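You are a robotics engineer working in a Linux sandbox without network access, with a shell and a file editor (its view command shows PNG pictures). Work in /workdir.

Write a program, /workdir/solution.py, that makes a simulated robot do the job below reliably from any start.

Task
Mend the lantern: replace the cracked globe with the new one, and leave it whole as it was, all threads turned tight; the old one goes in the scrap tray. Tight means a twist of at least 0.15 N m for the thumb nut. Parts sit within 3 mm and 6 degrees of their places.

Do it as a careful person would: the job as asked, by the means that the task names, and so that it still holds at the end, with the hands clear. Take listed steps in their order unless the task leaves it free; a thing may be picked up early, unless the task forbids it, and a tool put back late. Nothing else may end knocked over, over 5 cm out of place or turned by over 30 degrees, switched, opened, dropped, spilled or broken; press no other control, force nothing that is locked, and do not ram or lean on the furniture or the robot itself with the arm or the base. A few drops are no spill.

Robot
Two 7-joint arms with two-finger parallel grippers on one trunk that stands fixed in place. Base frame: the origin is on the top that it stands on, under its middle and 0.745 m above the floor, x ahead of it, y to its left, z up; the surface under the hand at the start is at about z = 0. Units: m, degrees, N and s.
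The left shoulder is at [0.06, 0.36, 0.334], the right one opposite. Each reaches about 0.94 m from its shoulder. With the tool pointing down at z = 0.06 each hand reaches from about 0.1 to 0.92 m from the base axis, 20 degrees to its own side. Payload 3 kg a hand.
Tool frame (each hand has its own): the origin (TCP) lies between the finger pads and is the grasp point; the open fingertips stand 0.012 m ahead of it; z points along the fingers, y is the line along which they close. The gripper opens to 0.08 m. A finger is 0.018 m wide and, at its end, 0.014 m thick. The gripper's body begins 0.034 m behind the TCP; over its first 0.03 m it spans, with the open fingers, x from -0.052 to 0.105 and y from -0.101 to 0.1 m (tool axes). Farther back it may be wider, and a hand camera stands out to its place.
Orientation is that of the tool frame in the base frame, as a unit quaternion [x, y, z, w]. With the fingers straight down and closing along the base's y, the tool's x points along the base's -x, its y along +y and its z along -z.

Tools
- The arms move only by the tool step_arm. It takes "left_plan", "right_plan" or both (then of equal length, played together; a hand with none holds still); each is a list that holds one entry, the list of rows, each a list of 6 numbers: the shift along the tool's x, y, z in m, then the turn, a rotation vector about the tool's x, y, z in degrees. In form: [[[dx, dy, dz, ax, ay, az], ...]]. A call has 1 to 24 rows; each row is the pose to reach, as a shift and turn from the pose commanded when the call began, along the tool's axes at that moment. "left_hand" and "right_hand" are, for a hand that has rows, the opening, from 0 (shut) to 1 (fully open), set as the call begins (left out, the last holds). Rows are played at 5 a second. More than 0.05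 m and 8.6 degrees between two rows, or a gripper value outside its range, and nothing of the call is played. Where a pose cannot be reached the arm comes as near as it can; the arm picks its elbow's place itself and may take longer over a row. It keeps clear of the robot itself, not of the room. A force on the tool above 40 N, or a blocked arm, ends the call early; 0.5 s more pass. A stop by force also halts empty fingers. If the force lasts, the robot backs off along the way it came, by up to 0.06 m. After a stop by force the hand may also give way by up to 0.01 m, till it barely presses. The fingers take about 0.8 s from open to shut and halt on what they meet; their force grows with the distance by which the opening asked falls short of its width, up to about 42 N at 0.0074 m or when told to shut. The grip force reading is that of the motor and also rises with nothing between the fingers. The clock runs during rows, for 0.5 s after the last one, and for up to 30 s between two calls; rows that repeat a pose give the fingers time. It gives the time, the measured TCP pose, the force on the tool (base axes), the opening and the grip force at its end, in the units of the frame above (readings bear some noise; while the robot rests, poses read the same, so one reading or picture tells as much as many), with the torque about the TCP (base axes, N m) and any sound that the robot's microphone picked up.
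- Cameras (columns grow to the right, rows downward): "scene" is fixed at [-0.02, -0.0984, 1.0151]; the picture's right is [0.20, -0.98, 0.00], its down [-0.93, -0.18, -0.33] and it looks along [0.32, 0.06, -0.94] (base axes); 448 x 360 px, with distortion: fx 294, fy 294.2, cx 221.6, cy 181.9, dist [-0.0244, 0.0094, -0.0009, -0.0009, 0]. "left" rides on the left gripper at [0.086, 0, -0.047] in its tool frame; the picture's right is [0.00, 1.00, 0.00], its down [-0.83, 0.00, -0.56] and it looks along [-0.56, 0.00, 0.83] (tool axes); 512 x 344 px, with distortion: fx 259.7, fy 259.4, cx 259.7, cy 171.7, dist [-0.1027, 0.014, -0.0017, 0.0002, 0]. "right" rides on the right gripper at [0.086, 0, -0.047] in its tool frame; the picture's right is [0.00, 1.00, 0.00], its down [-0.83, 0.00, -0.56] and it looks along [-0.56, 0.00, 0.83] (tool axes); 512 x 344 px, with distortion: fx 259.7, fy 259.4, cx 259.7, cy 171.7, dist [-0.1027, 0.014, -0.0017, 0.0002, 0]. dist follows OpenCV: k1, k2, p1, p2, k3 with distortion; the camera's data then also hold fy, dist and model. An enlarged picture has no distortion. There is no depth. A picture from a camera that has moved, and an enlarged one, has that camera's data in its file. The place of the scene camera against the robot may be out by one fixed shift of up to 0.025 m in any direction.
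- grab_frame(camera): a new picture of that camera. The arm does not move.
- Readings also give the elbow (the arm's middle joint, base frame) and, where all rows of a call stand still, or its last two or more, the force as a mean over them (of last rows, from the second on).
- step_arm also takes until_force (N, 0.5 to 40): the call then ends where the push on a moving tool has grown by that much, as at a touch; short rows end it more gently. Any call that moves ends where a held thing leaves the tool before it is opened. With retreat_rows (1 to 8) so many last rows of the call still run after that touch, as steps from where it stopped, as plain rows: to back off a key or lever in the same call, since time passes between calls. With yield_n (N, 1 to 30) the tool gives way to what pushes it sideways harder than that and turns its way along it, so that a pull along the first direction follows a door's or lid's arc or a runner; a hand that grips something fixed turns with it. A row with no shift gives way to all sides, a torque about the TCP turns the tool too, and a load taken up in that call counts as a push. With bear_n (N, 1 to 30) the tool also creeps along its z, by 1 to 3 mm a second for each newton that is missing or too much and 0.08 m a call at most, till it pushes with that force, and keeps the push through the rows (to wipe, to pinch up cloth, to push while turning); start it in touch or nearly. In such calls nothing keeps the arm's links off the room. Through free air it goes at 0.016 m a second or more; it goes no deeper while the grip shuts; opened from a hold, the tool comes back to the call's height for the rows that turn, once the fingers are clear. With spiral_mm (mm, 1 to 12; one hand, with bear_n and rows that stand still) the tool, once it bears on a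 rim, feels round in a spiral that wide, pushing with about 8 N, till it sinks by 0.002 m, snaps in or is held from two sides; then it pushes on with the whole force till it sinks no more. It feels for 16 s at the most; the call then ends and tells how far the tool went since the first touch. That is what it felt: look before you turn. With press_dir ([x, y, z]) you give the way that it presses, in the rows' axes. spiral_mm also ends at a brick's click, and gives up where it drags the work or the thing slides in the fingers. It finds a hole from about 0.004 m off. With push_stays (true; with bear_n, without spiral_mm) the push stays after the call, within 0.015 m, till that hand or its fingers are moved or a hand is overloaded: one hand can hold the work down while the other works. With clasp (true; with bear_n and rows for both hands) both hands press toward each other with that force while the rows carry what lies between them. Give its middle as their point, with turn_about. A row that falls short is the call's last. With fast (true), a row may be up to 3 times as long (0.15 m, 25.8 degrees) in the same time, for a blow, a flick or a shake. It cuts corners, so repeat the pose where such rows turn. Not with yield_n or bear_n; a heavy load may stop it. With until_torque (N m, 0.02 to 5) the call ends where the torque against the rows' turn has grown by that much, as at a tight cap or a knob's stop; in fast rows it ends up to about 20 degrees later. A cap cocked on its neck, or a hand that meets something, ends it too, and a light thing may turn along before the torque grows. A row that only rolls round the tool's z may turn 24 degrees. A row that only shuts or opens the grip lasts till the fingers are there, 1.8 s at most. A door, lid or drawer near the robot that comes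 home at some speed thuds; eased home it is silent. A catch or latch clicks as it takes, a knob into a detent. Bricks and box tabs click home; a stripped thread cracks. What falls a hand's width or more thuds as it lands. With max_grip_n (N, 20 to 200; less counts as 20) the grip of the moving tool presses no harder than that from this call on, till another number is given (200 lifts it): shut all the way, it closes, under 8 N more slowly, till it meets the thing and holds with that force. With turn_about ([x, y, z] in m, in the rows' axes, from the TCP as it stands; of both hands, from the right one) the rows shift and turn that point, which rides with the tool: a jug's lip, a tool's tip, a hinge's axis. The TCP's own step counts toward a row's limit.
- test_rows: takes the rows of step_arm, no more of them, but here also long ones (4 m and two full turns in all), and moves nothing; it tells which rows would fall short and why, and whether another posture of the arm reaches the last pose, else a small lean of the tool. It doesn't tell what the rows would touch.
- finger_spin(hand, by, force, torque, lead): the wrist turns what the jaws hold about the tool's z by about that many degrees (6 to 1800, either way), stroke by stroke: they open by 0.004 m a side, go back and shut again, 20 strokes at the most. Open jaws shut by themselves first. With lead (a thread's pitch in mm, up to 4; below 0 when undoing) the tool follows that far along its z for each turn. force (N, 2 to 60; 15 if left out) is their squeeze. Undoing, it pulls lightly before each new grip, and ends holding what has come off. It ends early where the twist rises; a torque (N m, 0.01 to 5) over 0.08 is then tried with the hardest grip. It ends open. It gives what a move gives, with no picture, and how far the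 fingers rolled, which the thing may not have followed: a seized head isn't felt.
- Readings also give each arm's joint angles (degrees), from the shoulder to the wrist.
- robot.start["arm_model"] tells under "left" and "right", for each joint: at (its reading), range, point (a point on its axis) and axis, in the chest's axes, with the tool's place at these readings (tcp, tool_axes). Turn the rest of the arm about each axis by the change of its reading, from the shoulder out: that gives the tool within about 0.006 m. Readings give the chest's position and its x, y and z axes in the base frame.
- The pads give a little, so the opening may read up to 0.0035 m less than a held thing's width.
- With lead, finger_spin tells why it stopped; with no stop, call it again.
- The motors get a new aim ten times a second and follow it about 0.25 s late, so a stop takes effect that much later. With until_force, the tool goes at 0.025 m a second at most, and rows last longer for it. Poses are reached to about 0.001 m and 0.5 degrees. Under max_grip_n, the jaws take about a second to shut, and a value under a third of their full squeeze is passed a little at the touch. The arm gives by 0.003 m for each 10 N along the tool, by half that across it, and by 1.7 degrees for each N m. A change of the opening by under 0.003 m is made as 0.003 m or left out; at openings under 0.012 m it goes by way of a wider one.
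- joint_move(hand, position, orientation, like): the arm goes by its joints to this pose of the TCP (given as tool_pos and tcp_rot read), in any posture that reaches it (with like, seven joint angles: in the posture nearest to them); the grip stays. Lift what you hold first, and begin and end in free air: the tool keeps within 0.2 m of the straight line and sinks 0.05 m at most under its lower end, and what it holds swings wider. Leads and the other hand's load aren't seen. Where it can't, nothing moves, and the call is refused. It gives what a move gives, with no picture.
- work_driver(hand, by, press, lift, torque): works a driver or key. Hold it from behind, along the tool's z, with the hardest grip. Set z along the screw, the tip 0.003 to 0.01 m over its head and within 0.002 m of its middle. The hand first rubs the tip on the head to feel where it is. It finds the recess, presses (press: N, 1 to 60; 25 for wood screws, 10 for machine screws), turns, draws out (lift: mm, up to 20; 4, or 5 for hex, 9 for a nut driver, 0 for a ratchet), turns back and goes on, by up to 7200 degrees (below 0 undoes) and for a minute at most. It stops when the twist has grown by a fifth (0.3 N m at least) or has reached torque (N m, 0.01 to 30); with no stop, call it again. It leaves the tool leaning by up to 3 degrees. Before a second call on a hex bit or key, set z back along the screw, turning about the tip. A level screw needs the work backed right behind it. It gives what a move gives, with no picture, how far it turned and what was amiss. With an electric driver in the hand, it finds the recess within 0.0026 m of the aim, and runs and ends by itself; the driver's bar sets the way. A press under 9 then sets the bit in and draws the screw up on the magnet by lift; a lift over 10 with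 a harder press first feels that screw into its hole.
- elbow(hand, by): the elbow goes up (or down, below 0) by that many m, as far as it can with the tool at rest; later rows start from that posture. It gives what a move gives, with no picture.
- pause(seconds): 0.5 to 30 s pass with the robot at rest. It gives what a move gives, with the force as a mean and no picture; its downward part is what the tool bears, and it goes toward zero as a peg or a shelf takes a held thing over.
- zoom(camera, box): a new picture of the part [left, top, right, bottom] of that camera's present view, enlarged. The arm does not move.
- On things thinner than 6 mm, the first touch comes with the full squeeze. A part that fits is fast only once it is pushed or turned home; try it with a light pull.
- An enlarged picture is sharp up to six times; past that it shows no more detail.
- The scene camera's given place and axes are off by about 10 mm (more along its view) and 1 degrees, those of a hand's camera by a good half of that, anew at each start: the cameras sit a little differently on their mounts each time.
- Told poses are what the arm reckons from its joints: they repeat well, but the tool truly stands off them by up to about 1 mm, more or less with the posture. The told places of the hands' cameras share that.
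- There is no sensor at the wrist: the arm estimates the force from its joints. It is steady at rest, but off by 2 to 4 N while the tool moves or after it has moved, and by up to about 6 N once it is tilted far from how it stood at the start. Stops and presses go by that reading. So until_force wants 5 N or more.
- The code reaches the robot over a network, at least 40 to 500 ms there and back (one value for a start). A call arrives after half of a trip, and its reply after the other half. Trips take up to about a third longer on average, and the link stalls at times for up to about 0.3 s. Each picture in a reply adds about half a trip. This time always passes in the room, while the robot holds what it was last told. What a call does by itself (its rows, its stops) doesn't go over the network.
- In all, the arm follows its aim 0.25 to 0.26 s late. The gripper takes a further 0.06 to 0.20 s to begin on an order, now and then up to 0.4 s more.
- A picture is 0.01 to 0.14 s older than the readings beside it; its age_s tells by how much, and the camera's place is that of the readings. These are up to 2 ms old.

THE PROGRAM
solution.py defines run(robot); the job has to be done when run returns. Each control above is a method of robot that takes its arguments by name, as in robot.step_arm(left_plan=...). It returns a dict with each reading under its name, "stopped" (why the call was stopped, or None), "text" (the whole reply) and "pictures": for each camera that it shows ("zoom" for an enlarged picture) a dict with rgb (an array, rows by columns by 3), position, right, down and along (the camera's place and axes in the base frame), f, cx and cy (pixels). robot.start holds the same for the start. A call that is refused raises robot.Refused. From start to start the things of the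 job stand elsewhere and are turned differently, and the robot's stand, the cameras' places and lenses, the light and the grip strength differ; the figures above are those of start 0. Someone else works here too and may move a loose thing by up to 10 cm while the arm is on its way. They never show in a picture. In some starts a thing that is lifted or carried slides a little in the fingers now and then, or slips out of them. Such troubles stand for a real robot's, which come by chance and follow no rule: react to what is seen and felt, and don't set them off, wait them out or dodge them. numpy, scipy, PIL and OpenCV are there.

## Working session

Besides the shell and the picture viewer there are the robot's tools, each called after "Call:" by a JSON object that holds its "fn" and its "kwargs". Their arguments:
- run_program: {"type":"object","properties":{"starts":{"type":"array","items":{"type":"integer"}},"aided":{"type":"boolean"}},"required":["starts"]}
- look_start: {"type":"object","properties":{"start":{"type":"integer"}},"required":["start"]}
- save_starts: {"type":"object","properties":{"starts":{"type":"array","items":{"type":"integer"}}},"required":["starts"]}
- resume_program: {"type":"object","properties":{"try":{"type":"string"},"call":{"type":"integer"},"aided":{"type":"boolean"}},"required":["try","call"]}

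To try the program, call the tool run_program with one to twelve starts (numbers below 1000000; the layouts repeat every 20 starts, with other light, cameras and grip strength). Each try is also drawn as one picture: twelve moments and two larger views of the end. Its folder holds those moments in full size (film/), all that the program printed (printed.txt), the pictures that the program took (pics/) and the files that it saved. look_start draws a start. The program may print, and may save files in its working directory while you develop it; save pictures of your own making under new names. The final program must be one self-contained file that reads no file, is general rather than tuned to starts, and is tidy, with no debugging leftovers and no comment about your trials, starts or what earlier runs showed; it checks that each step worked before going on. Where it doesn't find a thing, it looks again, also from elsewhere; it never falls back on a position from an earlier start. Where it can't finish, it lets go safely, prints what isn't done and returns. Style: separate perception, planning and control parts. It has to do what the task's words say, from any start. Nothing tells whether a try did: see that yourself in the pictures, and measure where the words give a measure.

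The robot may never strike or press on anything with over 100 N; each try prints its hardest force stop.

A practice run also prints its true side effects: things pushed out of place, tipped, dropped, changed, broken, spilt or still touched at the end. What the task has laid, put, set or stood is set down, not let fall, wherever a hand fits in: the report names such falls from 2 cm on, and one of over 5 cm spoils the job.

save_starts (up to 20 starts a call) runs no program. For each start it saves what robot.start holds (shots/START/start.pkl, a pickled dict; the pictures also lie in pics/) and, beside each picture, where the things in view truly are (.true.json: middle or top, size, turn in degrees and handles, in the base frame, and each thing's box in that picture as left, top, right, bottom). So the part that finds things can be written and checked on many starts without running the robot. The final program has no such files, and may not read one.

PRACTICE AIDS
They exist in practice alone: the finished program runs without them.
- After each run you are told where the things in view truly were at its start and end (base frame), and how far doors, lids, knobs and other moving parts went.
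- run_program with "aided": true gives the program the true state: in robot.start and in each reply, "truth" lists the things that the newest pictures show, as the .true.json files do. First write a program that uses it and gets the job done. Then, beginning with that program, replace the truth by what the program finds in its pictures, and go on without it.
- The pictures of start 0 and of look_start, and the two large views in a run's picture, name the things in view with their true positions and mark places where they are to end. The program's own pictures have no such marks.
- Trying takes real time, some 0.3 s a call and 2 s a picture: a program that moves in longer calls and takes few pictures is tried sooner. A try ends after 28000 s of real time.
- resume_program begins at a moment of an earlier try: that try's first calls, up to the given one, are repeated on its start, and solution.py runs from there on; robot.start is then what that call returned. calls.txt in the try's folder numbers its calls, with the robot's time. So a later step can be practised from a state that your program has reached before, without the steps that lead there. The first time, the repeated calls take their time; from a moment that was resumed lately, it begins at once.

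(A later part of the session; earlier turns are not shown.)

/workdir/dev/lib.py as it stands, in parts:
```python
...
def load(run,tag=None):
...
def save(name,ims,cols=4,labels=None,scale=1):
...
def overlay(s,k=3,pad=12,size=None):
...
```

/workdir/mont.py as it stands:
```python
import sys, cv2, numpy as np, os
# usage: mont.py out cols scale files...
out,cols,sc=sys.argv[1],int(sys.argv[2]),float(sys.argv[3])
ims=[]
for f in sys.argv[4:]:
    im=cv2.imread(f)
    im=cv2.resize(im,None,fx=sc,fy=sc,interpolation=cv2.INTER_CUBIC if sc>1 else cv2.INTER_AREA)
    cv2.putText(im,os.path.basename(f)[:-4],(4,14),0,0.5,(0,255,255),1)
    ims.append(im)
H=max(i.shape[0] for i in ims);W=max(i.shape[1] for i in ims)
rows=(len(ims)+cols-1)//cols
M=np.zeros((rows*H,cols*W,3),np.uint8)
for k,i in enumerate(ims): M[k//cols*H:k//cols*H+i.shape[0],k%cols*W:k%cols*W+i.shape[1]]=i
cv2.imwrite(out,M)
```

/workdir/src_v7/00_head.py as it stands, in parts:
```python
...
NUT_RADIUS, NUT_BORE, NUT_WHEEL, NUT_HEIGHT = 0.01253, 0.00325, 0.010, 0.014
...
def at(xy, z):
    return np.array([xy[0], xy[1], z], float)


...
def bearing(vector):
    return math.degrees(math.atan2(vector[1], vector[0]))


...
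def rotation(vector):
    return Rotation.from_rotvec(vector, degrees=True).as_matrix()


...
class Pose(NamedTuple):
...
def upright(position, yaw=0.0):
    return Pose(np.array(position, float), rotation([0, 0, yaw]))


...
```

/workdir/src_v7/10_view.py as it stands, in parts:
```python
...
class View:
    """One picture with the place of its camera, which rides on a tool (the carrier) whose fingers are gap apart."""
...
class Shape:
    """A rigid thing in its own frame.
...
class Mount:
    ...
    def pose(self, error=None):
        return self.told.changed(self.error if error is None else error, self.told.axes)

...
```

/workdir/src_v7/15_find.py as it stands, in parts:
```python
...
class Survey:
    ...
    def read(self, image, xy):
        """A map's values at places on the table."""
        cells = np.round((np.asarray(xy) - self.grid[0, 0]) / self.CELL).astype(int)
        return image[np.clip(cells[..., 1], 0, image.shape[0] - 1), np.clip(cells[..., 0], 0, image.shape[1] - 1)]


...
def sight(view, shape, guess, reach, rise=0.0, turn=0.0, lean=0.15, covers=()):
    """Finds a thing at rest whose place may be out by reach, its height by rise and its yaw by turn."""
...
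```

View /workdir/runs/050_start425/film.png

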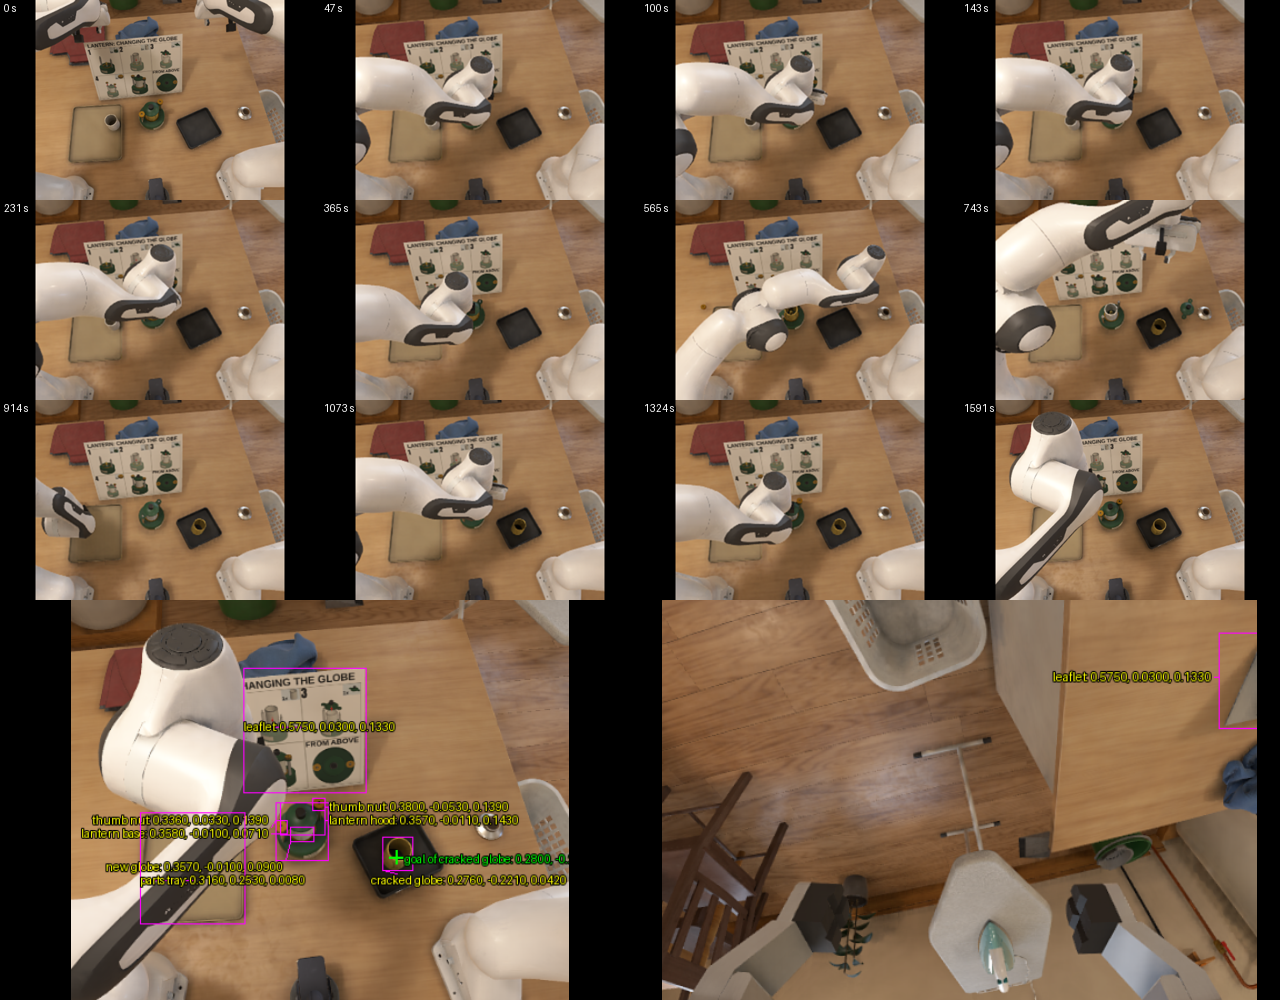

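```bash
cd /workdir && P=runs/050_start425/pics && python3 mont.py my/m1.png 4 0.7 $P/472_zoom.png $P/479_zoom.png $P/484_zoom.png $P/490_zoom.png $P/493_left.png $P/501_zoom.png $P/508_zoom.png $P/520_zoom.png $P/530_zoom.png $P/541_left.png $P/555_zoom.png $P/561_zoom.png; sed -n 428,500p runs/050_start425/calls.txt | tr '\n' ';'; cat dev/embed.py; cat build.sh; ls dev; cat dev/debug.py 2>/dev/null | head -80
```

```text
428 717.7 s step_arm;429 718.1 s zoom;430 720.6 s step_arm;431 723.3 s step_arm;432 723.5 s test_rows;433 724.8 s step_arm;434 725.0 s zoom;435 730.1 s step_arm;436 732.1 s step_arm;437 733.2 s step_arm;438 733.4 s test_rows;439 735.5 s step_arm;440 735.6 s zoom;441 742.6 s step_arm;442 742.8 s grab_frame;443 745.1 s step_arm;444 745.3 s grab_frame;445 747.9 s step_arm;446 748.1 s grab_frame;447 750.1 s joint_move;448 750.2 s test_rows;449 755.5 s step_arm;450 755.7 s zoom;451 758.4 s test_rows;452 758.5 s test_rows;453 758.7 s test_rows;454 758.9 s test_rows;455 759.0 s test_rows;456 761.6 s step_arm;457 761.8 s zoom;458 764.2 s test_rows;459 764.4 s test_rows;460 765.8 s step_arm;461 767.9 s step_arm;462 768.9 s step_arm;463 769.1 s test_rows;464 769.2 s test_rows;465 769.4 s test_rows;466 769.6 s test_rows;467 769.8 s test_rows;468 771.0 s step_arm;469 771.2 s zoom;470 773.7 s test_rows;471 773.9 s test_rows;472 774.1 s test_rows;473 774.2 s test_rows;474 776.7 s step_arm;475 782.2 s step_arm;476 787.7 s step_arm;477 788.9 s step_arm;478 789.2 s zoom;479 790.9 s step_arm;480 794.4 s step_arm;481 795.5 s step_arm;482 798.0 s step_arm;483 799.2 s step_arm;484 800.3 s step_arm;485 801.4 s step_arm;486 803.1 s step_arm;487 803.6 s test_rows;488 808.5 s step_arm;489 808.6 s grab_frame;490 810.0 s step_arm;491 815.5 s step_arm;492 821.0 s step_arm;493 824.2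 s step_arm;494 827.6 s step_arm;495 827.8 s grab_frame;496 830.4 s step_arm;497 831.5 s step_arm;498 831.7 s zoom;499 833.8 s step_arm;500 834.0 s test_rows;# embed.py RUN STEP -> dev/state.py ; prints the call to resume from
import sys,pickle,base64,zlib
run,name=sys.argv[1:3]
st=pickle.load(open(f'runs/{run}/cp_{name}.pkl','rb'))
calls=[l.split() for l in open(f'runs/{run}/calls.txt') if l[0].isdigit()]
print('resume',run,[c[0] for c in calls if c[3] in('step_arm','joint_move','pause') and float(c[1])<=st['clock']+0.051][-1])
open('dev/state.py','w').write(f"\nimport base64,zlib\nSTATE=pickle.loads(zlib.decompress(base64.b64decode({base64.b64encode(zlib.compress(pickle.dumps(st)))!r})))\n"+'''
_run=run
def run(robot):
    robot.start['pictures']={n:robot.grab_frame(camera=n)['pictures'][n] for n in('left','right')}
    _run(robot)
def resumed(robot):
    st=STATE; job=Job(robot); DBG['first']=st['index']
    for a,d in zip(job.arms,st['arms']):
        for k in('aim','aim_axes','yaw','pitch','wood'): setattr(a,k,d[k])
        a.mount=Mount(Pose(*d['told'])); a.mount.error,a.mount.proven=d['error'],d['proven']
        a.held=None if d['held'] is None else job.parts[d['held']]
    job.arm=job.arms[st['arm']]; job.lantern.parts=[]; job.lantern.pose=Pose(*st['lantern']); job.scrap=st['scrap']; job.idle_turn=st.get('idle_turn',56)
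    for p,d in zip(job.parts,st['parts']):
        p.rise,p.yaw,p.pose,p.in_hand=d['rise'],d['yaw'],d['pose'] and Pose(*d['pose']),d['in_hand'] and Pose(*d['in_hand'])
        if d['on']: job.lantern.parts.append(p)
    t=object.__new__(Table); t.survey=Survey([],None); t.even,t.stand=st['even']*0.002,st['stand']*0.002; job.table=t
    for a in job.arms: a.table=t
    return job
''')
#!/bin/bash
# build.sh [extra files]: development build with debug hooks
cat src/*.py dev/debug.py "$@" > solution.py && python3 -m py_compile solution.py && echo built
base.py
debug.py
e1.py
e10.py
e11.py
e12.py
e13.py
e14.py
e15.py
e16.py
e2.py
e3.py
e4.py
e5.py
e6.py
e7.py
e8.py
e9.py
ed.py
embed.py
lib.py
lint.py
moves.py
p1.py
s1.py
state.py
t1.py
t10.py
t11.py
t12.py
t13.py
t14.py
t15.py
t16.py
t2.py
t20.py
t21.py
t22.py
t23.py
t3.py
t30.py
t31.py
t32.py
t33.py
t34.py
t35.py
t36.py
t37.py
t38.py
t39.py
t4.py
t41.py
t42.py
t43.py
t44.py
t45.py
t46.py
t47.py
t48.py
t49.py
t5.py
t6.py
t7.py
t8.py
t9.py
tr.sh
tw.py
vis0.py

import pickle, time, os, copy
np.set_printoptions(precision=4, suppress=True, linewidth=220)
DBG = dict(views=0, quiet=True, tag='', first=0, t0=time.time())
def log(*a):
    with open('log.txt','a') as f: print(*a,file=f)
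def debug_move(arm, stop):
    r = arm.reply
    extra = {k: v for k, v in r.items() if k not in ('text', 'truth', 'pictures', 'clock','stopped') and not k.startswith(('left_', 'right_', 'chest', 'head pan', 'right joints', 'left joints','stopped in','stops so far')) and v is not None}
    if DBG['quiet'] and not stop and not extra: return
    p, R = arm.pose
    log(f"  ~[{r['clock']:.1f}] {arm.name[0]} {p} yaw {arm.yaw:.0f} err {np.round((p-arm.aim)*1000,1)} F {arm.reading('ft_force')} Tz {arm.reading('ft_torque')[2]} gap {arm.gap} q7 {arm.reading('joint angles')[6]} {str(stop or '')[:110]} {extra or ''}")
def debug_view(arm, picture):
    DBG['views'] += 1
    pic = dict(picture); pic['rgb'] = cv2.imencode('.png', np.asarray(picture['rgb']))[1]
    with open('views.pkl', 'ab') as f:
        pickle.dump(dict(n=DBG['views'], tag=DBG['tag'], hand=arm.name, pic=pic, pose=tuple(arm.pose), mount=tuple(arm.mount.pose()), gap=arm.gap, clock=arm.reply['clock'], truth=arm.reply.get('truth'), wood=arm.wood), f)
def debug_sight(name,s,arm,held=None):
    log(f"  #{DBG['views']} [{arm.reply['clock']:.0f}] {name} sup {s.support:.2f} {np.round(s.position*1000,1)} yaw {s.pose.yaw:.1f} tilt {s.pose.tilt:.1f}", '' if held is None else f"in hand {np.round(held.position*1000,1)} pitch {math.degrees(math.atan2(held.axes[0,2],-held.axes[2,2])):.1f} gap {arm.gap}")
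def truth(arm, *names):
    return [o for o in arm.reply.get('truth', []) if (o['name'] in names or not names) and 'centre' in o]
def show(arm, *names):
    if 'truth' in arm.reply: log('   truth', ' | '.join(f"{o['name'][:3]+o['name'][-5:]} {o.get('centre')} {o.get('yaw')} t{o.get('tilt')}" for o in truth(arm, *(names or ('thumb nut','lantern base','lantern hood','new globe','cracked globe')))))
def debug_scores(x): log('   scores',np.round(x,2))
def debug_resume(robot):
    return resumed(robot) if 'resumed' in globals() else None
def debug_step(job,index,name):
    if index<DBG['first']: return True
    if index>=DBG.get('last',99): return True
    if job.arm:
        log('STEP',index,name,job.arm.reply['clock'],'real',round(time.time()-DBG['t0'])); show(job.arm)
        pickle.dump(dict(index=index,arm=job.arms.index(job.arm),clock=job.arm.reply['clock'],
            arms=[dict({k:getattr(a,k) for k in('aim','aim_axes','yaw','pitch','wood')},told=tuple(a.mount.told),error=a.mount.error,proven=a.mount.proven,held=job.parts.index(a.held) if a.held else None) for a in job.arms],
            parts=[dict(rise=p.rise,yaw=p.yaw,pose=p.pose and tuple(p.pose),in_hand=p.in_hand and tuple(p.in_hand),on=p in job.lantern.parts) for p in job.parts],
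            idle_turn=job.idle_turn,lantern=tuple(job.lantern.pose),scrap=job.scrap,even=np.uint8(np.minimum(job.table.even/0.002,255)),stand=np.uint8(np.minimum(job.table.stand/0.002,100))),open(f'cp_{index}.pkl','wb'))
```

View /workdir/my/m1.png

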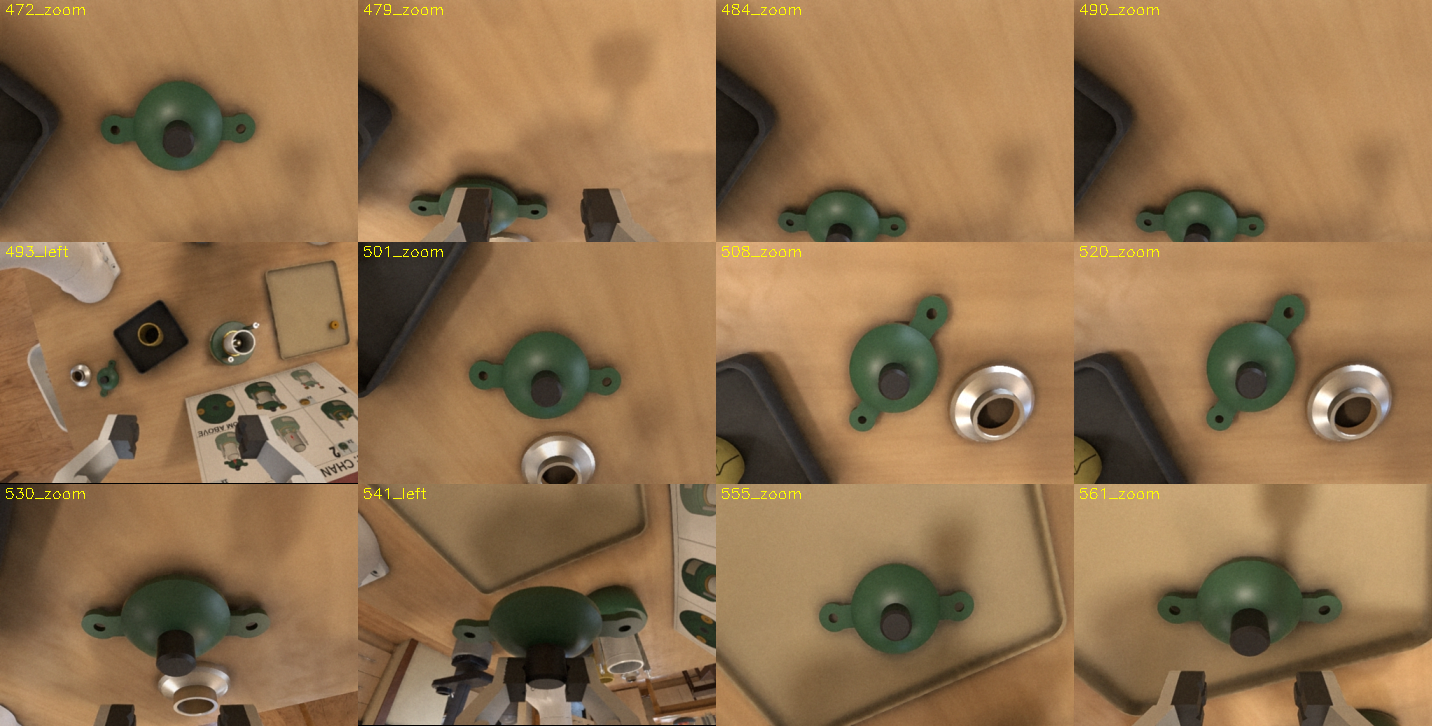

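```bash
cd /workdir && cat dev/lib.py; cat dev/e15.py; cat dev/e16.py; grep -n "DEBUG" src/*.py | cut -c1-150
```

```text
# offline helpers: exec sources, load saved views
import glob,pickle,sys,os
import numpy as np, cv2
exec(''.join(open(f).read() for f in sorted(glob.glob('/workdir/src/*.py'))),globals())
np.set_printoptions(precision=4, suppress=True, linewidth=200)
def log(*a): pass
SC=[]
def debug_scores(x): SC.append(np.round(x,2))
def load(run,tag=None):
    out=[]
    with open(f'/workdir/runs/{run}/views.pkl','rb') as f:
        try:
            while True:
                v=pickle.load(f)
                if tag is None or v['tag'].startswith(tag): out.append(v)
        except EOFError: pass
    return out
def mkview(v,mount=None):
    pic=dict(v['pic']); pic['rgb']=cv2.imdecode(pic['rgb'],1)
    return View(pic,Pose(*v['pose']),Pose(*(mount or v['mount'])),v['gap'])
def save(name,ims,cols=4,labels=None,scale=1):
    ims=[np.clip(i,0,255).astype(np.uint8) for i in ims]; ims=[np.dstack([i]*3) if i.ndim==2 else i for i in ims]
    ims=[cv2.resize(i,None,fx=scale,fy=scale,interpolation=cv2.INTER_AREA) for i in ims]
    h=max(i.shape[0] for i in ims); w=max(i.shape[1] for i in ims); rows=-(-len(ims)//cols)
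    out=np.zeros((rows*h,cols*w,3),np.uint8)
    for k,i in enumerate(ims):
        i=np.ascontiguousarray(i)
        if labels: cv2.putText(i,str(labels[k]),(3,13),0,0.45,(255,255,0),1)
        out[k//cols*h:k//cols*h+i.shape[0],k%cols*w:k%cols*w+i.shape[1]]=i
    cv2.imwrite(name,out[...,::-1])
def things(vs):
    T={}
    for v in vs:
        for o in v['truth'] or []:
            if 'centre' in o: T[o['name']]=o
    return T
def draw(im,view,pts,col=(255,0,255)):
    for p in view.project(np.asarray(pts).reshape(-1,3)):
        if 0<=p[0]<im.shape[1] and 0<=p[1]<im.shape[0]: im[int(p[1]+.5)%im.shape[0],int(p[0]+.5)%im.shape[1]]=col

def overlay(s,k=3,pad=12,size=None):
    w=s.view; pts,_=s.outline(s.pose); px=w.project(s.pose.carry(pts)); px=px[w.holds(px)]
    lo=np.maximum(px.min(0)-pad,0).astype(int); hi=np.minimum(px.max(0)+pad,[w.width,w.height]).astype(int)
    if size: k=min(size[0]/(hi-lo)[0],size[1]/(hi-lo)[1])
    im=np.ascontiguousarray(np.clip(cv2.resize(w.rgb[lo[1]:hi[1],lo[0]:hi[0]],None,fx=k,fy=k,interpolation=cv2.INTER_CUBIC),0,255).astype(np.uint8))
    f=lambda p:tuple(np.round((p-lo+0.5)*k-0.5).astype(int).tolist())
    for p in px: cv2.circle(im,f(p),1,(255,0,0),-1)
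    if len(getattr(s,'points',[])):
        q=w.project(s.pose.carry(s.points))
        for p,e in zip(q,s.errors(s.pose)):
            if abs(e)<0.7: cv2.circle(im,f(p),1,(0,255,255),-1)
    return im

_resumed=resumed
def resumed(robot):
    job=_resumed(robot)
    for a in job.arms: a.take_over()
    job.nuts[0].yaw=None; job.arm=job.arms[0]; job.idle_turn=55
    return job

def run(robot):
    """Topples the new globe on purpose, then lets fetch recover it."""
    global LYING_PITCHES
    job=Job(robot); rng=np.random.default_rng(int(abs(robot.start['left_tool_pos'][0])*1e4))
    job.begin(); g=job.new
    for n in range(2):
        if not attempt(job,robot,lambda: job.fetch(g,job.lantern.pose.position),4): return
        arm=job.arm; log('HELD',n,arm.reply['clock'],pitch_in_hand(g)); show(arm,'new globe')
        home=job.lantern.pose.position[:2]
        for k in range(2000):
            xy=rng.uniform([0.15,-0.35],[0.45,0.35]); yaw=rng.choice(usable_yaws(arm,xy))+rng.uniform(-15,15); pos=at(xy,0.095)
            if job.table.survey.read(job.table.even,xy)<0.05 or length(xy-home)<0.12 or reach_margin(arm,[xy])<0: continue
            if job.table.clearance(hand_points(pos,yaw,50),job.obstacles(g))>0.01 and job.gets_to(pos,yaw,50): break
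        arm.travel(at(pos,job.clear_height()),yaw,50,job.clear_height()); arm.lower(pos); arm.touch_down(0.06)
        arm.held=None; arm.grip(0.08); arm.rise(0.24); arm.travel(arm.aim,arm.yaw,0)
        robot.pause(seconds=3); arm.reply=robot.pause(seconds=0.5); log('DROPPED',xy); show(arm,'new globe')
        g.pose,g.yaw=upright(at(xy+0.08*heading(rng.uniform(0,360)),GLOBE_HEIGHT)),None
        LYING_PITCHES=((50.,-25.),(-25.,50.))[n]
    if attempt(job,robot,lambda: job.fetch(g,job.lantern.pose.position),4): log('HELD end',job.arm.reply['clock']); job.park()
    show(job.arm,'new globe'); job.leave()
src/15_find.py:54:        debug_scores(score[rows, columns][order])  # DEBUG
src/15_find.py:73:        debug_scores(sorted(score for score, _ in found)[::-1][:4] + [len(found)])  # DEBUG
src/15_find.py:143:    log("boss", np.percentile(detail[ring], 95))  # DEBUG
src/30_arm.py:95:            debug_move(self, stop)  # DEBUG
src/30_arm.py:119:        debug_move(self, self.reply["stopped"])  # DEBUG
src/30_arm.py:126:        log("gripped", self.gap, self.force, self.reply["clock"])  # DEBUG
src/30_arm.py:141:        debug_view(self, picture)  # DEBUG
src/30_arm.py:153:        debug_move(self, self.reply["stopped"])  # DEBUG
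src/30_arm.py:158:        if "fall short" in reply["text"]: log("   test", goals[-1], reply["text"][:200])  # DEBUG
src/30_arm.py:186:                log("   over the stand", goals[-1], min(gaps))  # DEBUG
src/40_job.py:87:            DBG["tag"] = "survey"  # DEBUG
src/40_job.py:117:                DBG["tag"] = "calibrate"  # DEBUG
src/40_job.py:123:                log("calibrate", round(found.support, 2), arm.mount.error, guess.position, guess.yaw, misfit)  # DEBUG
src/40_job.py:135:        debug_sight("lantern", found, self.arm)  # DEBUG
src/40_job.py:146:        DBG["tag"] = "find"  # DEBUG
src/40_job.py:152:        debug_sight("lantern?", found, arm)  # DEBUG
src/40_job.py:172:        DBG["tag"] = "overview"  # DEBUG
src/40_job.py:187:        DBG["tag"] = "part"  # DEBUG
src/40_job.py:190:        debug_sight(part.name, found, self.arm)  # DEBUG
src/40_job.py:225:        DBG["tag"] = "lying"  # DEBUG
src/40_job.py:229:        debug_sight("lying", found, self.arm); log(middle, bearing(found.pose.axes[:, 2]), share_of(view, self.arm.wood, globe.mater
src/40_job.py:255:        debug_sight("held " + part.name, found, self.arm, view.carrier.inverse() @ found.pose)  # DEBUG
src/40_job.py:310:        if kind is NUT and part in self.lantern.parts and DBG.get("alarms"): before = before + UP * DBG["alarms"].pop(0)  # DEBUG
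src/40_job.py:313:            log("pull", part.name, arm.force - before, arm.gap)  # DEBUG
src/40_job.py:330:                log("lying grip", arm.name, position, yaw, pitch, room)  # DEBUG
src/40_job.py:347:            DBG["tag"] = "down"  # DEBUG
src/40_job.py:349:            log("down", part.name, bears, round(over * 1000, 1), arm.force)  # DEBUG
src/40_job.py:373:            DBG["tag"] = "spot"  # DEBUG
src/40_job.py:377:            log("spot", xy, yaw, share)  # DEBUG
src/40_job.py:451:        log("grip", part.name, xy, grip)  # DEBUG
src/40_job.py:467:        log("hand over", taken, taker.gap, taker.force, (taker.pose.inverse() @ pose).position); show(taker, "thumb nut")  # DEBUG
src/40_job.py:509:        DBG["tag"] = "nut"  # DEBUG
src/40_job.py:516:        rise = miss + nut.rise  # DEBUG
src/40_job.py:518:        log("nut", self.nuts.index(nut), round(found.support, 2), found.position, "rise", round(rise * 1000, 2), round(nut.rise * 10
src/40_job.py:547:        before = arm.pose.position  # DEBUG
src/40_job.py:549:        log("      stroke", round(turn), "off", np.round((before - top) * 1000, 1), "shift", np.round(shift * 1000, 1), "moved", np.
src/40_job.py:603:        DBG["tag"] = "along"  # DEBUG
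src/40_job.py:605:        log("      along", round(found.support, 2), round(wrap(pose.yaw - found.pose.yaw), 1), round(found.pose.tilt, 1))  # DEBUG
src/40_job.py:632:            log("      firm", round(twists[-1], 2), "turned 0", arm.force, arm.pose.position, arm.gap); show(arm, "thumb nut", "lant
src/40_job.py:636:        log("release", "idle", round(idle, 2))  # DEBUG
src/40_job.py:647:            log("twist", swing, nut.twist, nut.rise); show(self.arm, "thumb nut", "lantern base")  # DEBUG
src/40_job.py:712:            DBG["tag"] = "lineup"  # DEBUG
src/40_job.py:792:            log("TROUBLE", trouble, job.arm.reply["clock"], "" if isinstance(trouble, Trouble) else __import__("traceback").format_e
src/40_job.py:799:    job = debug_resume(robot) or job  # DEBUG
src/40_job.py:802:        if debug_step(job, index, name): continue  # DEBUG
```

```bash
cd /workdir && cat > dev/t50.py <<'E'
exec(open('/workdir/dev/lib.py').read())
import json,time
def picview(run,n):
    f=glob.glob(f'/workdir/runs/{run}/pics/{n}_*.png')[0]; d=json.load(open(f[:-4]+'.json')); d['rgb']=cv2.imread(f)[...,::-1]
    ax=Rotation.from_matrix(np.c_[d['right'],d['down'],d['along']]).as_matrix()
    v=View(d,Pose(np.array(d['position']),ax),Pose(np.zeros(3),np.eye(3)),0.08); v.clear[:]=1
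    return v
if __name__=='__main__':
  for rb in (0.006,0.0065,0.007):
    S=Shape(rings=[(0,0,NUT_RADIUS),(0,-NUT_WHEEL,NUT_RADIUS),(0,-NUT_HEIGHT,rb)],bodies=[(0,[(-NUT_WHEEL,NUT_RADIUS),(0,NUT_RADIUS)]),(0,[(-NUT_HEIGHT,rb),(-NUT_WHEEL,rb)])],spacing=0.00065)
    ims=[];lab=[]
    for n in (713,722,734,743,754,763,694):
        v=picview('050_start424',n); t=time.time()
        end=Pose(np.array([NUT_HEIGHT/2,0,0]),rotation([0,90,0]))
        fs=[sight(v,S,upright(at((0.447,0.334),NUT_RADIUS+0.002),yaw)@end,0.025,0.001,10,0.5) for yaw in range(0,360,20)]
        fs.sort(key=lambda s:-s.support)
        print(rb,n,round(time.time()-t,1),fs[0].position,[(round(s.support,2),round(bearing(s.pose.axes[:,2]))) for s in fs[:6]])
        ims.append(overlay(fs[0],size=(300,300)));lab.append(f'{n} {fs[0].support:.2f}')
    if rb==0.0065: save('/workdir/my/m1.png',ims,4,lab)
E
python3 dev/t50.py
```

```text
0.006 713 7.1 [0.4325 0.3383 0.0146] [(0.7, -176), (0.67, -175), (0.57, 5), (0.44, 5), (0.4, 98), (0.38, -75)]
0.006 722 7.4 [0.4326 0.338  0.0139] [(0.76, -176), (0.73, 4), (0.73, -176), (0.43, -5), (0.4, 97), (0.39, 8)]
0.006 734 6.9 [0.4331 0.3371 0.0134] [(0.69, -175), (0.67, -175), (0.55, 5), (0.45, 6), (0.4, 71), (0.39, 96)]
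0.006 743 5.9 [0.4326 0.3386 0.014 ] [(0.67, -175), (0.65, -176), (0.53, 5), (0.4, -95), (0.39, -58), (0.37, -5)]
0.006 754 6.3 [0.4332 0.338  0.0123] [(0.66, -175), (0.6, -175), (0.44, 6), (0.39, 0), (0.37, -111), (0.37, -54)]
0.006 763 6.2 [0.4328 0.3377 0.013 ] [(0.73, -176), (0.71, -176), (0.59, 4), (0.47, 8), (0.4, 140), (0.38, -18)]
0.006 694 6.2 [0.4547 0.3429 0.015 ] [(0.42, 84), (0.4, -100), (0.4, -164), (0.4, 121), (0.39, -65), (0.38, -79)]
0.0065 713 6.4 [0.4326 0.338  0.0137] [(0.75, -176), (0.69, -175), (0.51, 5), (0.5, 5), (0.4, -95), (0.38, -83)]
0.0065 722 6.4 [0.4326 0.3379 0.0135] [(0.81, -176), (0.78, -176), (0.71, 4), (0.48, 7), (0.42, -5), (0.39, -96)]
0.0065 734 6.3 [0.4331 0.3376 0.0127] [(0.69, -175), (0.68, -175), (0.54, 5), (0.43, 5), (0.39, -52), (0.39, 97)]
0.0065 743 6.2 [0.4327 0.338  0.0135] [(0.73, -176), (0.68, -176), (0.43, 98), (0.42, 8), (0.41, 8), (0.37, 80)]
0.0065 754 6.6 [0.433  0.3378 0.0138] [(0.68, -176), (0.66, -176), (0.49, 6), (0.41, 69), (0.41, -85), (0.38, -58)]
0.0065 763 6.8 [0.4328 0.3376 0.0131] [(0.8, -176), (0.78, -176), (0.64, 4), (0.44, 8), (0.43, 65), (0.41, -82)]
0.0065 694 6.9 [0.4527 0.342  0.0141] [(0.42, 134), (0.42, 83), (0.39, -100), (0.37, 108), (0.37, -160), (0.36, -64)]
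0.007 713 6.7 [0.4326 0.3379 0.0135] [(0.73, -176), (0.67, -175), (0.58, 5), (0.5, 5), (0.42, -89), (0.37, 82)]
0.007 722 6.5 [0.4327 0.3378 0.0131] [(0.79, -176), (0.77, -176), (0.72, 4), (0.47, 7), (0.38, -89), (0.38, -18)]
0.007 734 6.7 [0.4331 0.3376 0.0127] [(0.67, -175), (0.66, -175), (0.55, 5), (0.44, 5), (0.39, -72), (0.37, 134)]
0.007 743 6.8 [0.4327 0.3379 0.0132] [(0.72, -176), (0.69, -175), (0.62, 4), (0.4, 98), (0.38, -91), (0.38, -83)]
0.007 754 7.1 [0.4332 0.3376 0.0125] [(0.64, -176), (0.56, -175), (0.42, 70), (0.41, 18), (0.38, 136), (0.37, 0)]
0.007 763 7.3 [0.4329 0.3374 0.0123] [(0.81, -176), (0.79, -176), (0.66, 4), (0.47, 8), (0.42, 95), (0.4, -83)]
0.007 694 7.2 [0.4544 0.344  0.0164] [(0.41, 88), (0.4, -166), (0.39, -116), (0.38, -109), (0.38, -50), (0.38, 137)]
```

View /workdir/my/m1.png

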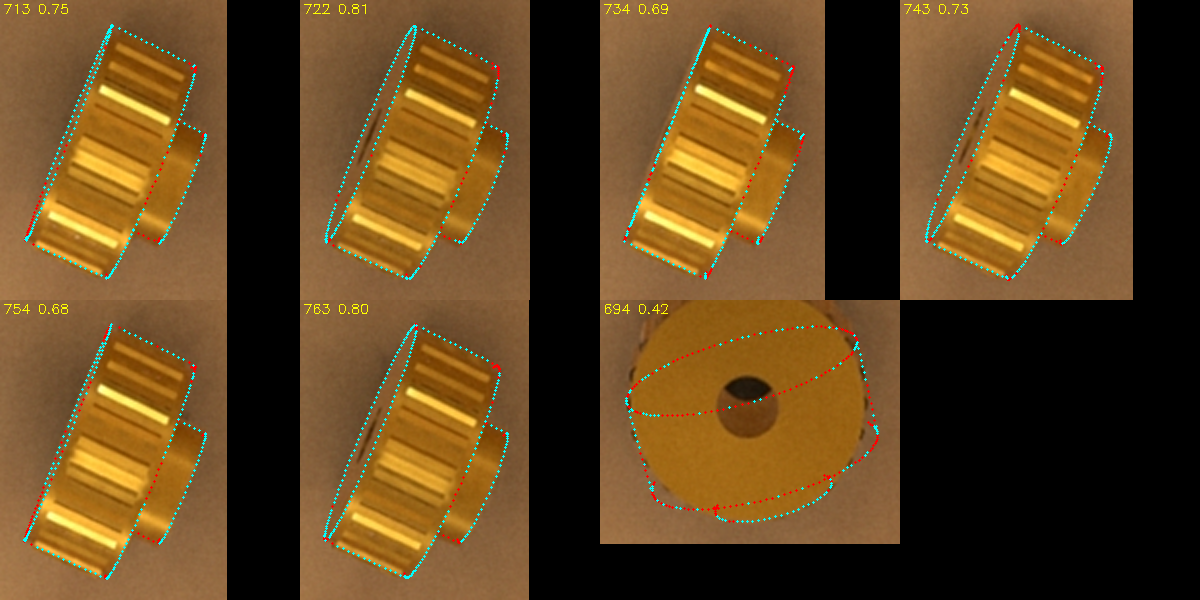

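```bash
cd /workdir && grep -n "def see_lying" -A14 src/40_job.py && grep -n "def find_part" -B8 -A10 src/40_job.py && grep -n "def take_loose" -A28 src/40_job.py && grep -n "def sight_lying" -A7 src/15_find.py && sed -n 1,48p src/12_shapes.py && sed -n 20,26p src/00_head.py
```

```text
223:    def see_lying(self, globe, xy):
224-        """A close look for a globe that lies on its side. Returns whether it was found."""
225-        DBG["tag"] = "lying"  # DEBUG
226-        view = self.arm.look(circle(at(xy, GLOBE_RADIUS), GLOBE_HEIGHT))
227-        found = sight_lying(view, xy)
228-        middle = found.pose.carry(-UP * GLOBE_HEIGHT / 2)
229-        debug_sight("lying", found, self.arm); log(middle, bearing(found.pose.axes[:, 2]), share_of(view, self.arm.wood, globe.material, middle, 0.02)); show(self.arm, globe.name)  # DEBUG
230-        if found.support < 0.65 or (share_of(view, self.arm.wood, globe.material, middle, 0.02) or 0) < 0.6:
231-            return False
232-        globe.pose, globe.lying = upright(middle + UP * GLOBE_RADIUS), found.pose
233-        return True
234-
235-    def likely_places(self, part, survey):
236-        radius = min(part.kind.radius, DOME_RADIUS)
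237-        others, last = self.obstacles(part), (part.pose or self.lantern.pose).position[:2]
234-
235-    def likely_places(self, part, survey):
236-        radius = min(part.kind.radius, DOME_RADIUS)
237-        others, last = self.obstacles(part), (part.pose or self.lantern.pose).position[:2]
238-        places = [xy for xy in survey.blobs(part.material, 0.6 * part.kind.height, radius)
239-                  if all(length(xy - other.xy) > 0.8 * other.radius for other in others)]
240-        return (survey.white_globes() if part is self.new else []) + sorted(places, key=lambda xy: length(xy - last))
241-
242:    def find_part(self, part):
243-        """Looks at a loose part from above; where it is not in its place, all over the table."""
244-        if part.pose is not None and self.inspect_part(part, part.pose):
245-            return
246-        for xy in self.likely_places(part, self.look_round()):
247-            if self.inspect_part(part, upright(at(xy, part.kind.height), part.pose.yaw if part.pose else 0.0)):
248-                return
249-        raise Trouble(f"the {part.name} was not found")
250-
251-    def see_held(self, view):
252-        """Updates how the held part sits in the fingers."""
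431:    def take_loose(self, part, goal):
432-        if part.pose is None:
433-            self.find_part(part)
434-        for _ in range(2):
435-            xy = part.pose.position[:2]
436-            arm = self.arm_for([xy, goal])
437-            self.use(arm if reach_margin(arm, [xy, goal]) > 0 else self.arm_for([xy]), xy)
438-            self.find_part(part)
439-            if length(part.pose.position[:2] - xy) < 0.02:
440-                break
441-        if part.lying:
442-            return self.pick_up_lying(part)
443-        if part.kind is UPTURNED_NUT and not self.other_arm.mount.proven:
444-            self.use(self.other_arm, self.lantern.pose.position)
445-        xy, grip = part.pose.position[:2], self.loose_grip(part)
446-        if grip is None and reach_margin(self.other_arm, [xy]) > -0.02:
447-            self.use(self.other_arm, xy)
448-            grip = self.loose_grip(part)
449-        if grip is None:
450-            raise Trouble(f"there is no room to take the {part.name}")
451-        log("grip", part.name, xy, grip)  # DEBUG
452-        self.failed.append((xy, grip[0]))
453-        self.pick_up(part, part.pose, *grip)
454-        self.failed.pop()
455-
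456-    def turn_over(self, nut):
457-        """Hands an upturned nut to the other hand, which takes it from the far side and so has it the right way up."""
458-        giver, taker = self.arm, self.other_arm
459-        self.withdraw()
161:def sight_lying(view, xy):
162-    """Finds a globe that lies on its side near xy, whichever way it points."""
163-    end = Pose(np.array([GLOBE_HEIGHT / 2, 0, 0]), rotation([0, 90, 0]))
164-    guesses = [upright(at(xy, GLOBE_RADIUS + TRAY_FLOOR / 2), yaw) @ end for yaw in range(0, 180, 20)]
165-    return max((sight(view, GLOBE_SHAPE, guess, 0.025, 0.001, 10, 0.5) for guess in guesses), key=lambda sighting: sighting.support)
166-
167-
168-def sight_held(view, part):


# A part's shape has its origin in the middle of its top, the base's in the middle of its foot.
NUT_FACE = Shape(rings=[(0, 0, NUT_RADIUS), (0, 0, NUT_BORE)], spacing=0.00065)
NUT_SHAPE = Shape(rings=NUT_FACE.rings + [(0, -NUT_WHEEL, NUT_RADIUS)],
                  bodies=[(0, [(-NUT_WHEEL, NUT_RADIUS), (0, NUT_RADIUS)])], spacing=0.00065)
GLOBE_SHAPE = Shape(rings=[(0, 0, GLOBE_BORE), (0, -0.001, GLOBE_RADIUS), (0, 0.001 - GLOBE_HEIGHT, GLOBE_RADIUS)],
                    bodies=[(0, [(0.001 - GLOBE_HEIGHT, GLOBE_RADIUS), (-0.001, GLOBE_RADIUS)])], spacing=0.0015)
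HOOD_SHAPE = Shape(
    rings=[(x, z, 0.011, outward - 130, outward + 130) for x, outward in zip(POSTS, (0, 180)) for z in (-0.031, -0.036)]
    + [(x, -0.031, 0.0036) for x in POSTS] + [(0, -0.036, DOME_RADIUS, first, first + 140) for first in (20, 200)]
    + [(0, -0.002, KNOB_RADIUS), (0, 0, 0.009)],
    bodies=[(0, [(0.0203 * math.sin(angle) - 0.036, DOME_RADIUS * math.cos(angle)) for angle in np.linspace(0, 1.2, 9)]),
            (0, [(-0.017, KNOB_RADIUS), (-0.002, KNOB_RADIUS), (0, 0.009)])]
    + [(x, [(-0.036, 0.011), (-0.031, 0.011)]) for x in POSTS],
    lines=[((x * 0.034, y, -0.031), (x * 0.04, y, -0.031)) for x in (-1, 1) for y in (-0.0089, 0.0089)])
BASE_SHAPE = Shape(
    rings=[(0, 0.0592, 0.033), (0, 0.0592, 0.0303), (0, 0.0473, 0.0595)]
    + [(x, z, radius) for x in POSTS for z, radius in ((0.127, 0.0059), (STUD_TOP, 0.002))],
    bodies=[(x, [(low, radius), (high, radius)])
            for x in POSTS for low, high, radius in ((0.056, 0.127, 0.0059), (0.127, 0.1385, 0.003))])


class Kind(NamedTuple):
    """What parts of one kind share."""
    shape: Shape
    height: float
    radius: float       # of its footprint
    width: float        # between the fingers that hold it
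    grip: float         # TCP over its top when it is held
    opening: float
    squeeze: float      # N
    hover: float        # over its place on the lantern while it is lined up
    round: bool


NUT = Kind(NUT_SHAPE, NUT_HEIGHT, NUT_RADIUS, 0.024, 0.001, 0.036, 200, 0.016, True)
UPTURNED_NUT = NUT._replace(height=NUT_WHEEL, grip=0.0045)    # its top is then the face that the boss stands on
HOOD = Kind(HOOD_SHAPE, HOOD_HEIGHT, 0.059, 0.021, -0.003, 0.04, 200, 0.03, False)
GLOBE = Kind(GLOBE_SHAPE, GLOBE_HEIGHT, GLOBE_RADIUS, 0.056, -0.011, 0.074, 20, 0.02, True)


class Part:
    """A part of the lantern, with what is known of it."""

    def __init__(self, name, kind, material, x, top):
        self.name, self.kind, self.shape, self.material = name, kind, kind.shape, material
        self.seat = np.array([x, 0, top])   # its top's place on the lantern
POSTS = (0.048, -0.048)             # where the two posts stand, along the lantern's x axis
TANK_RADIUS, TANK_TOP, STUD_TOP = 0.06, 0.052, 0.141
NUT_RADIUS, NUT_BORE, NUT_WHEEL, NUT_HEIGHT = 0.01253, 0.00325, 0.010, 0.014
NUT_TOP = 0.146                     # top of a tight nut
THREAD_PITCH, THREAD_LENGTH = 0.001, 0.006
TIGHT = 0.15                        # N m
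DOME_RADIUS, KNOB_RADIUS, HOOD_HEIGHT, HOOD_TOP = 0.034, 0.0109, 0.041, 0.163
```

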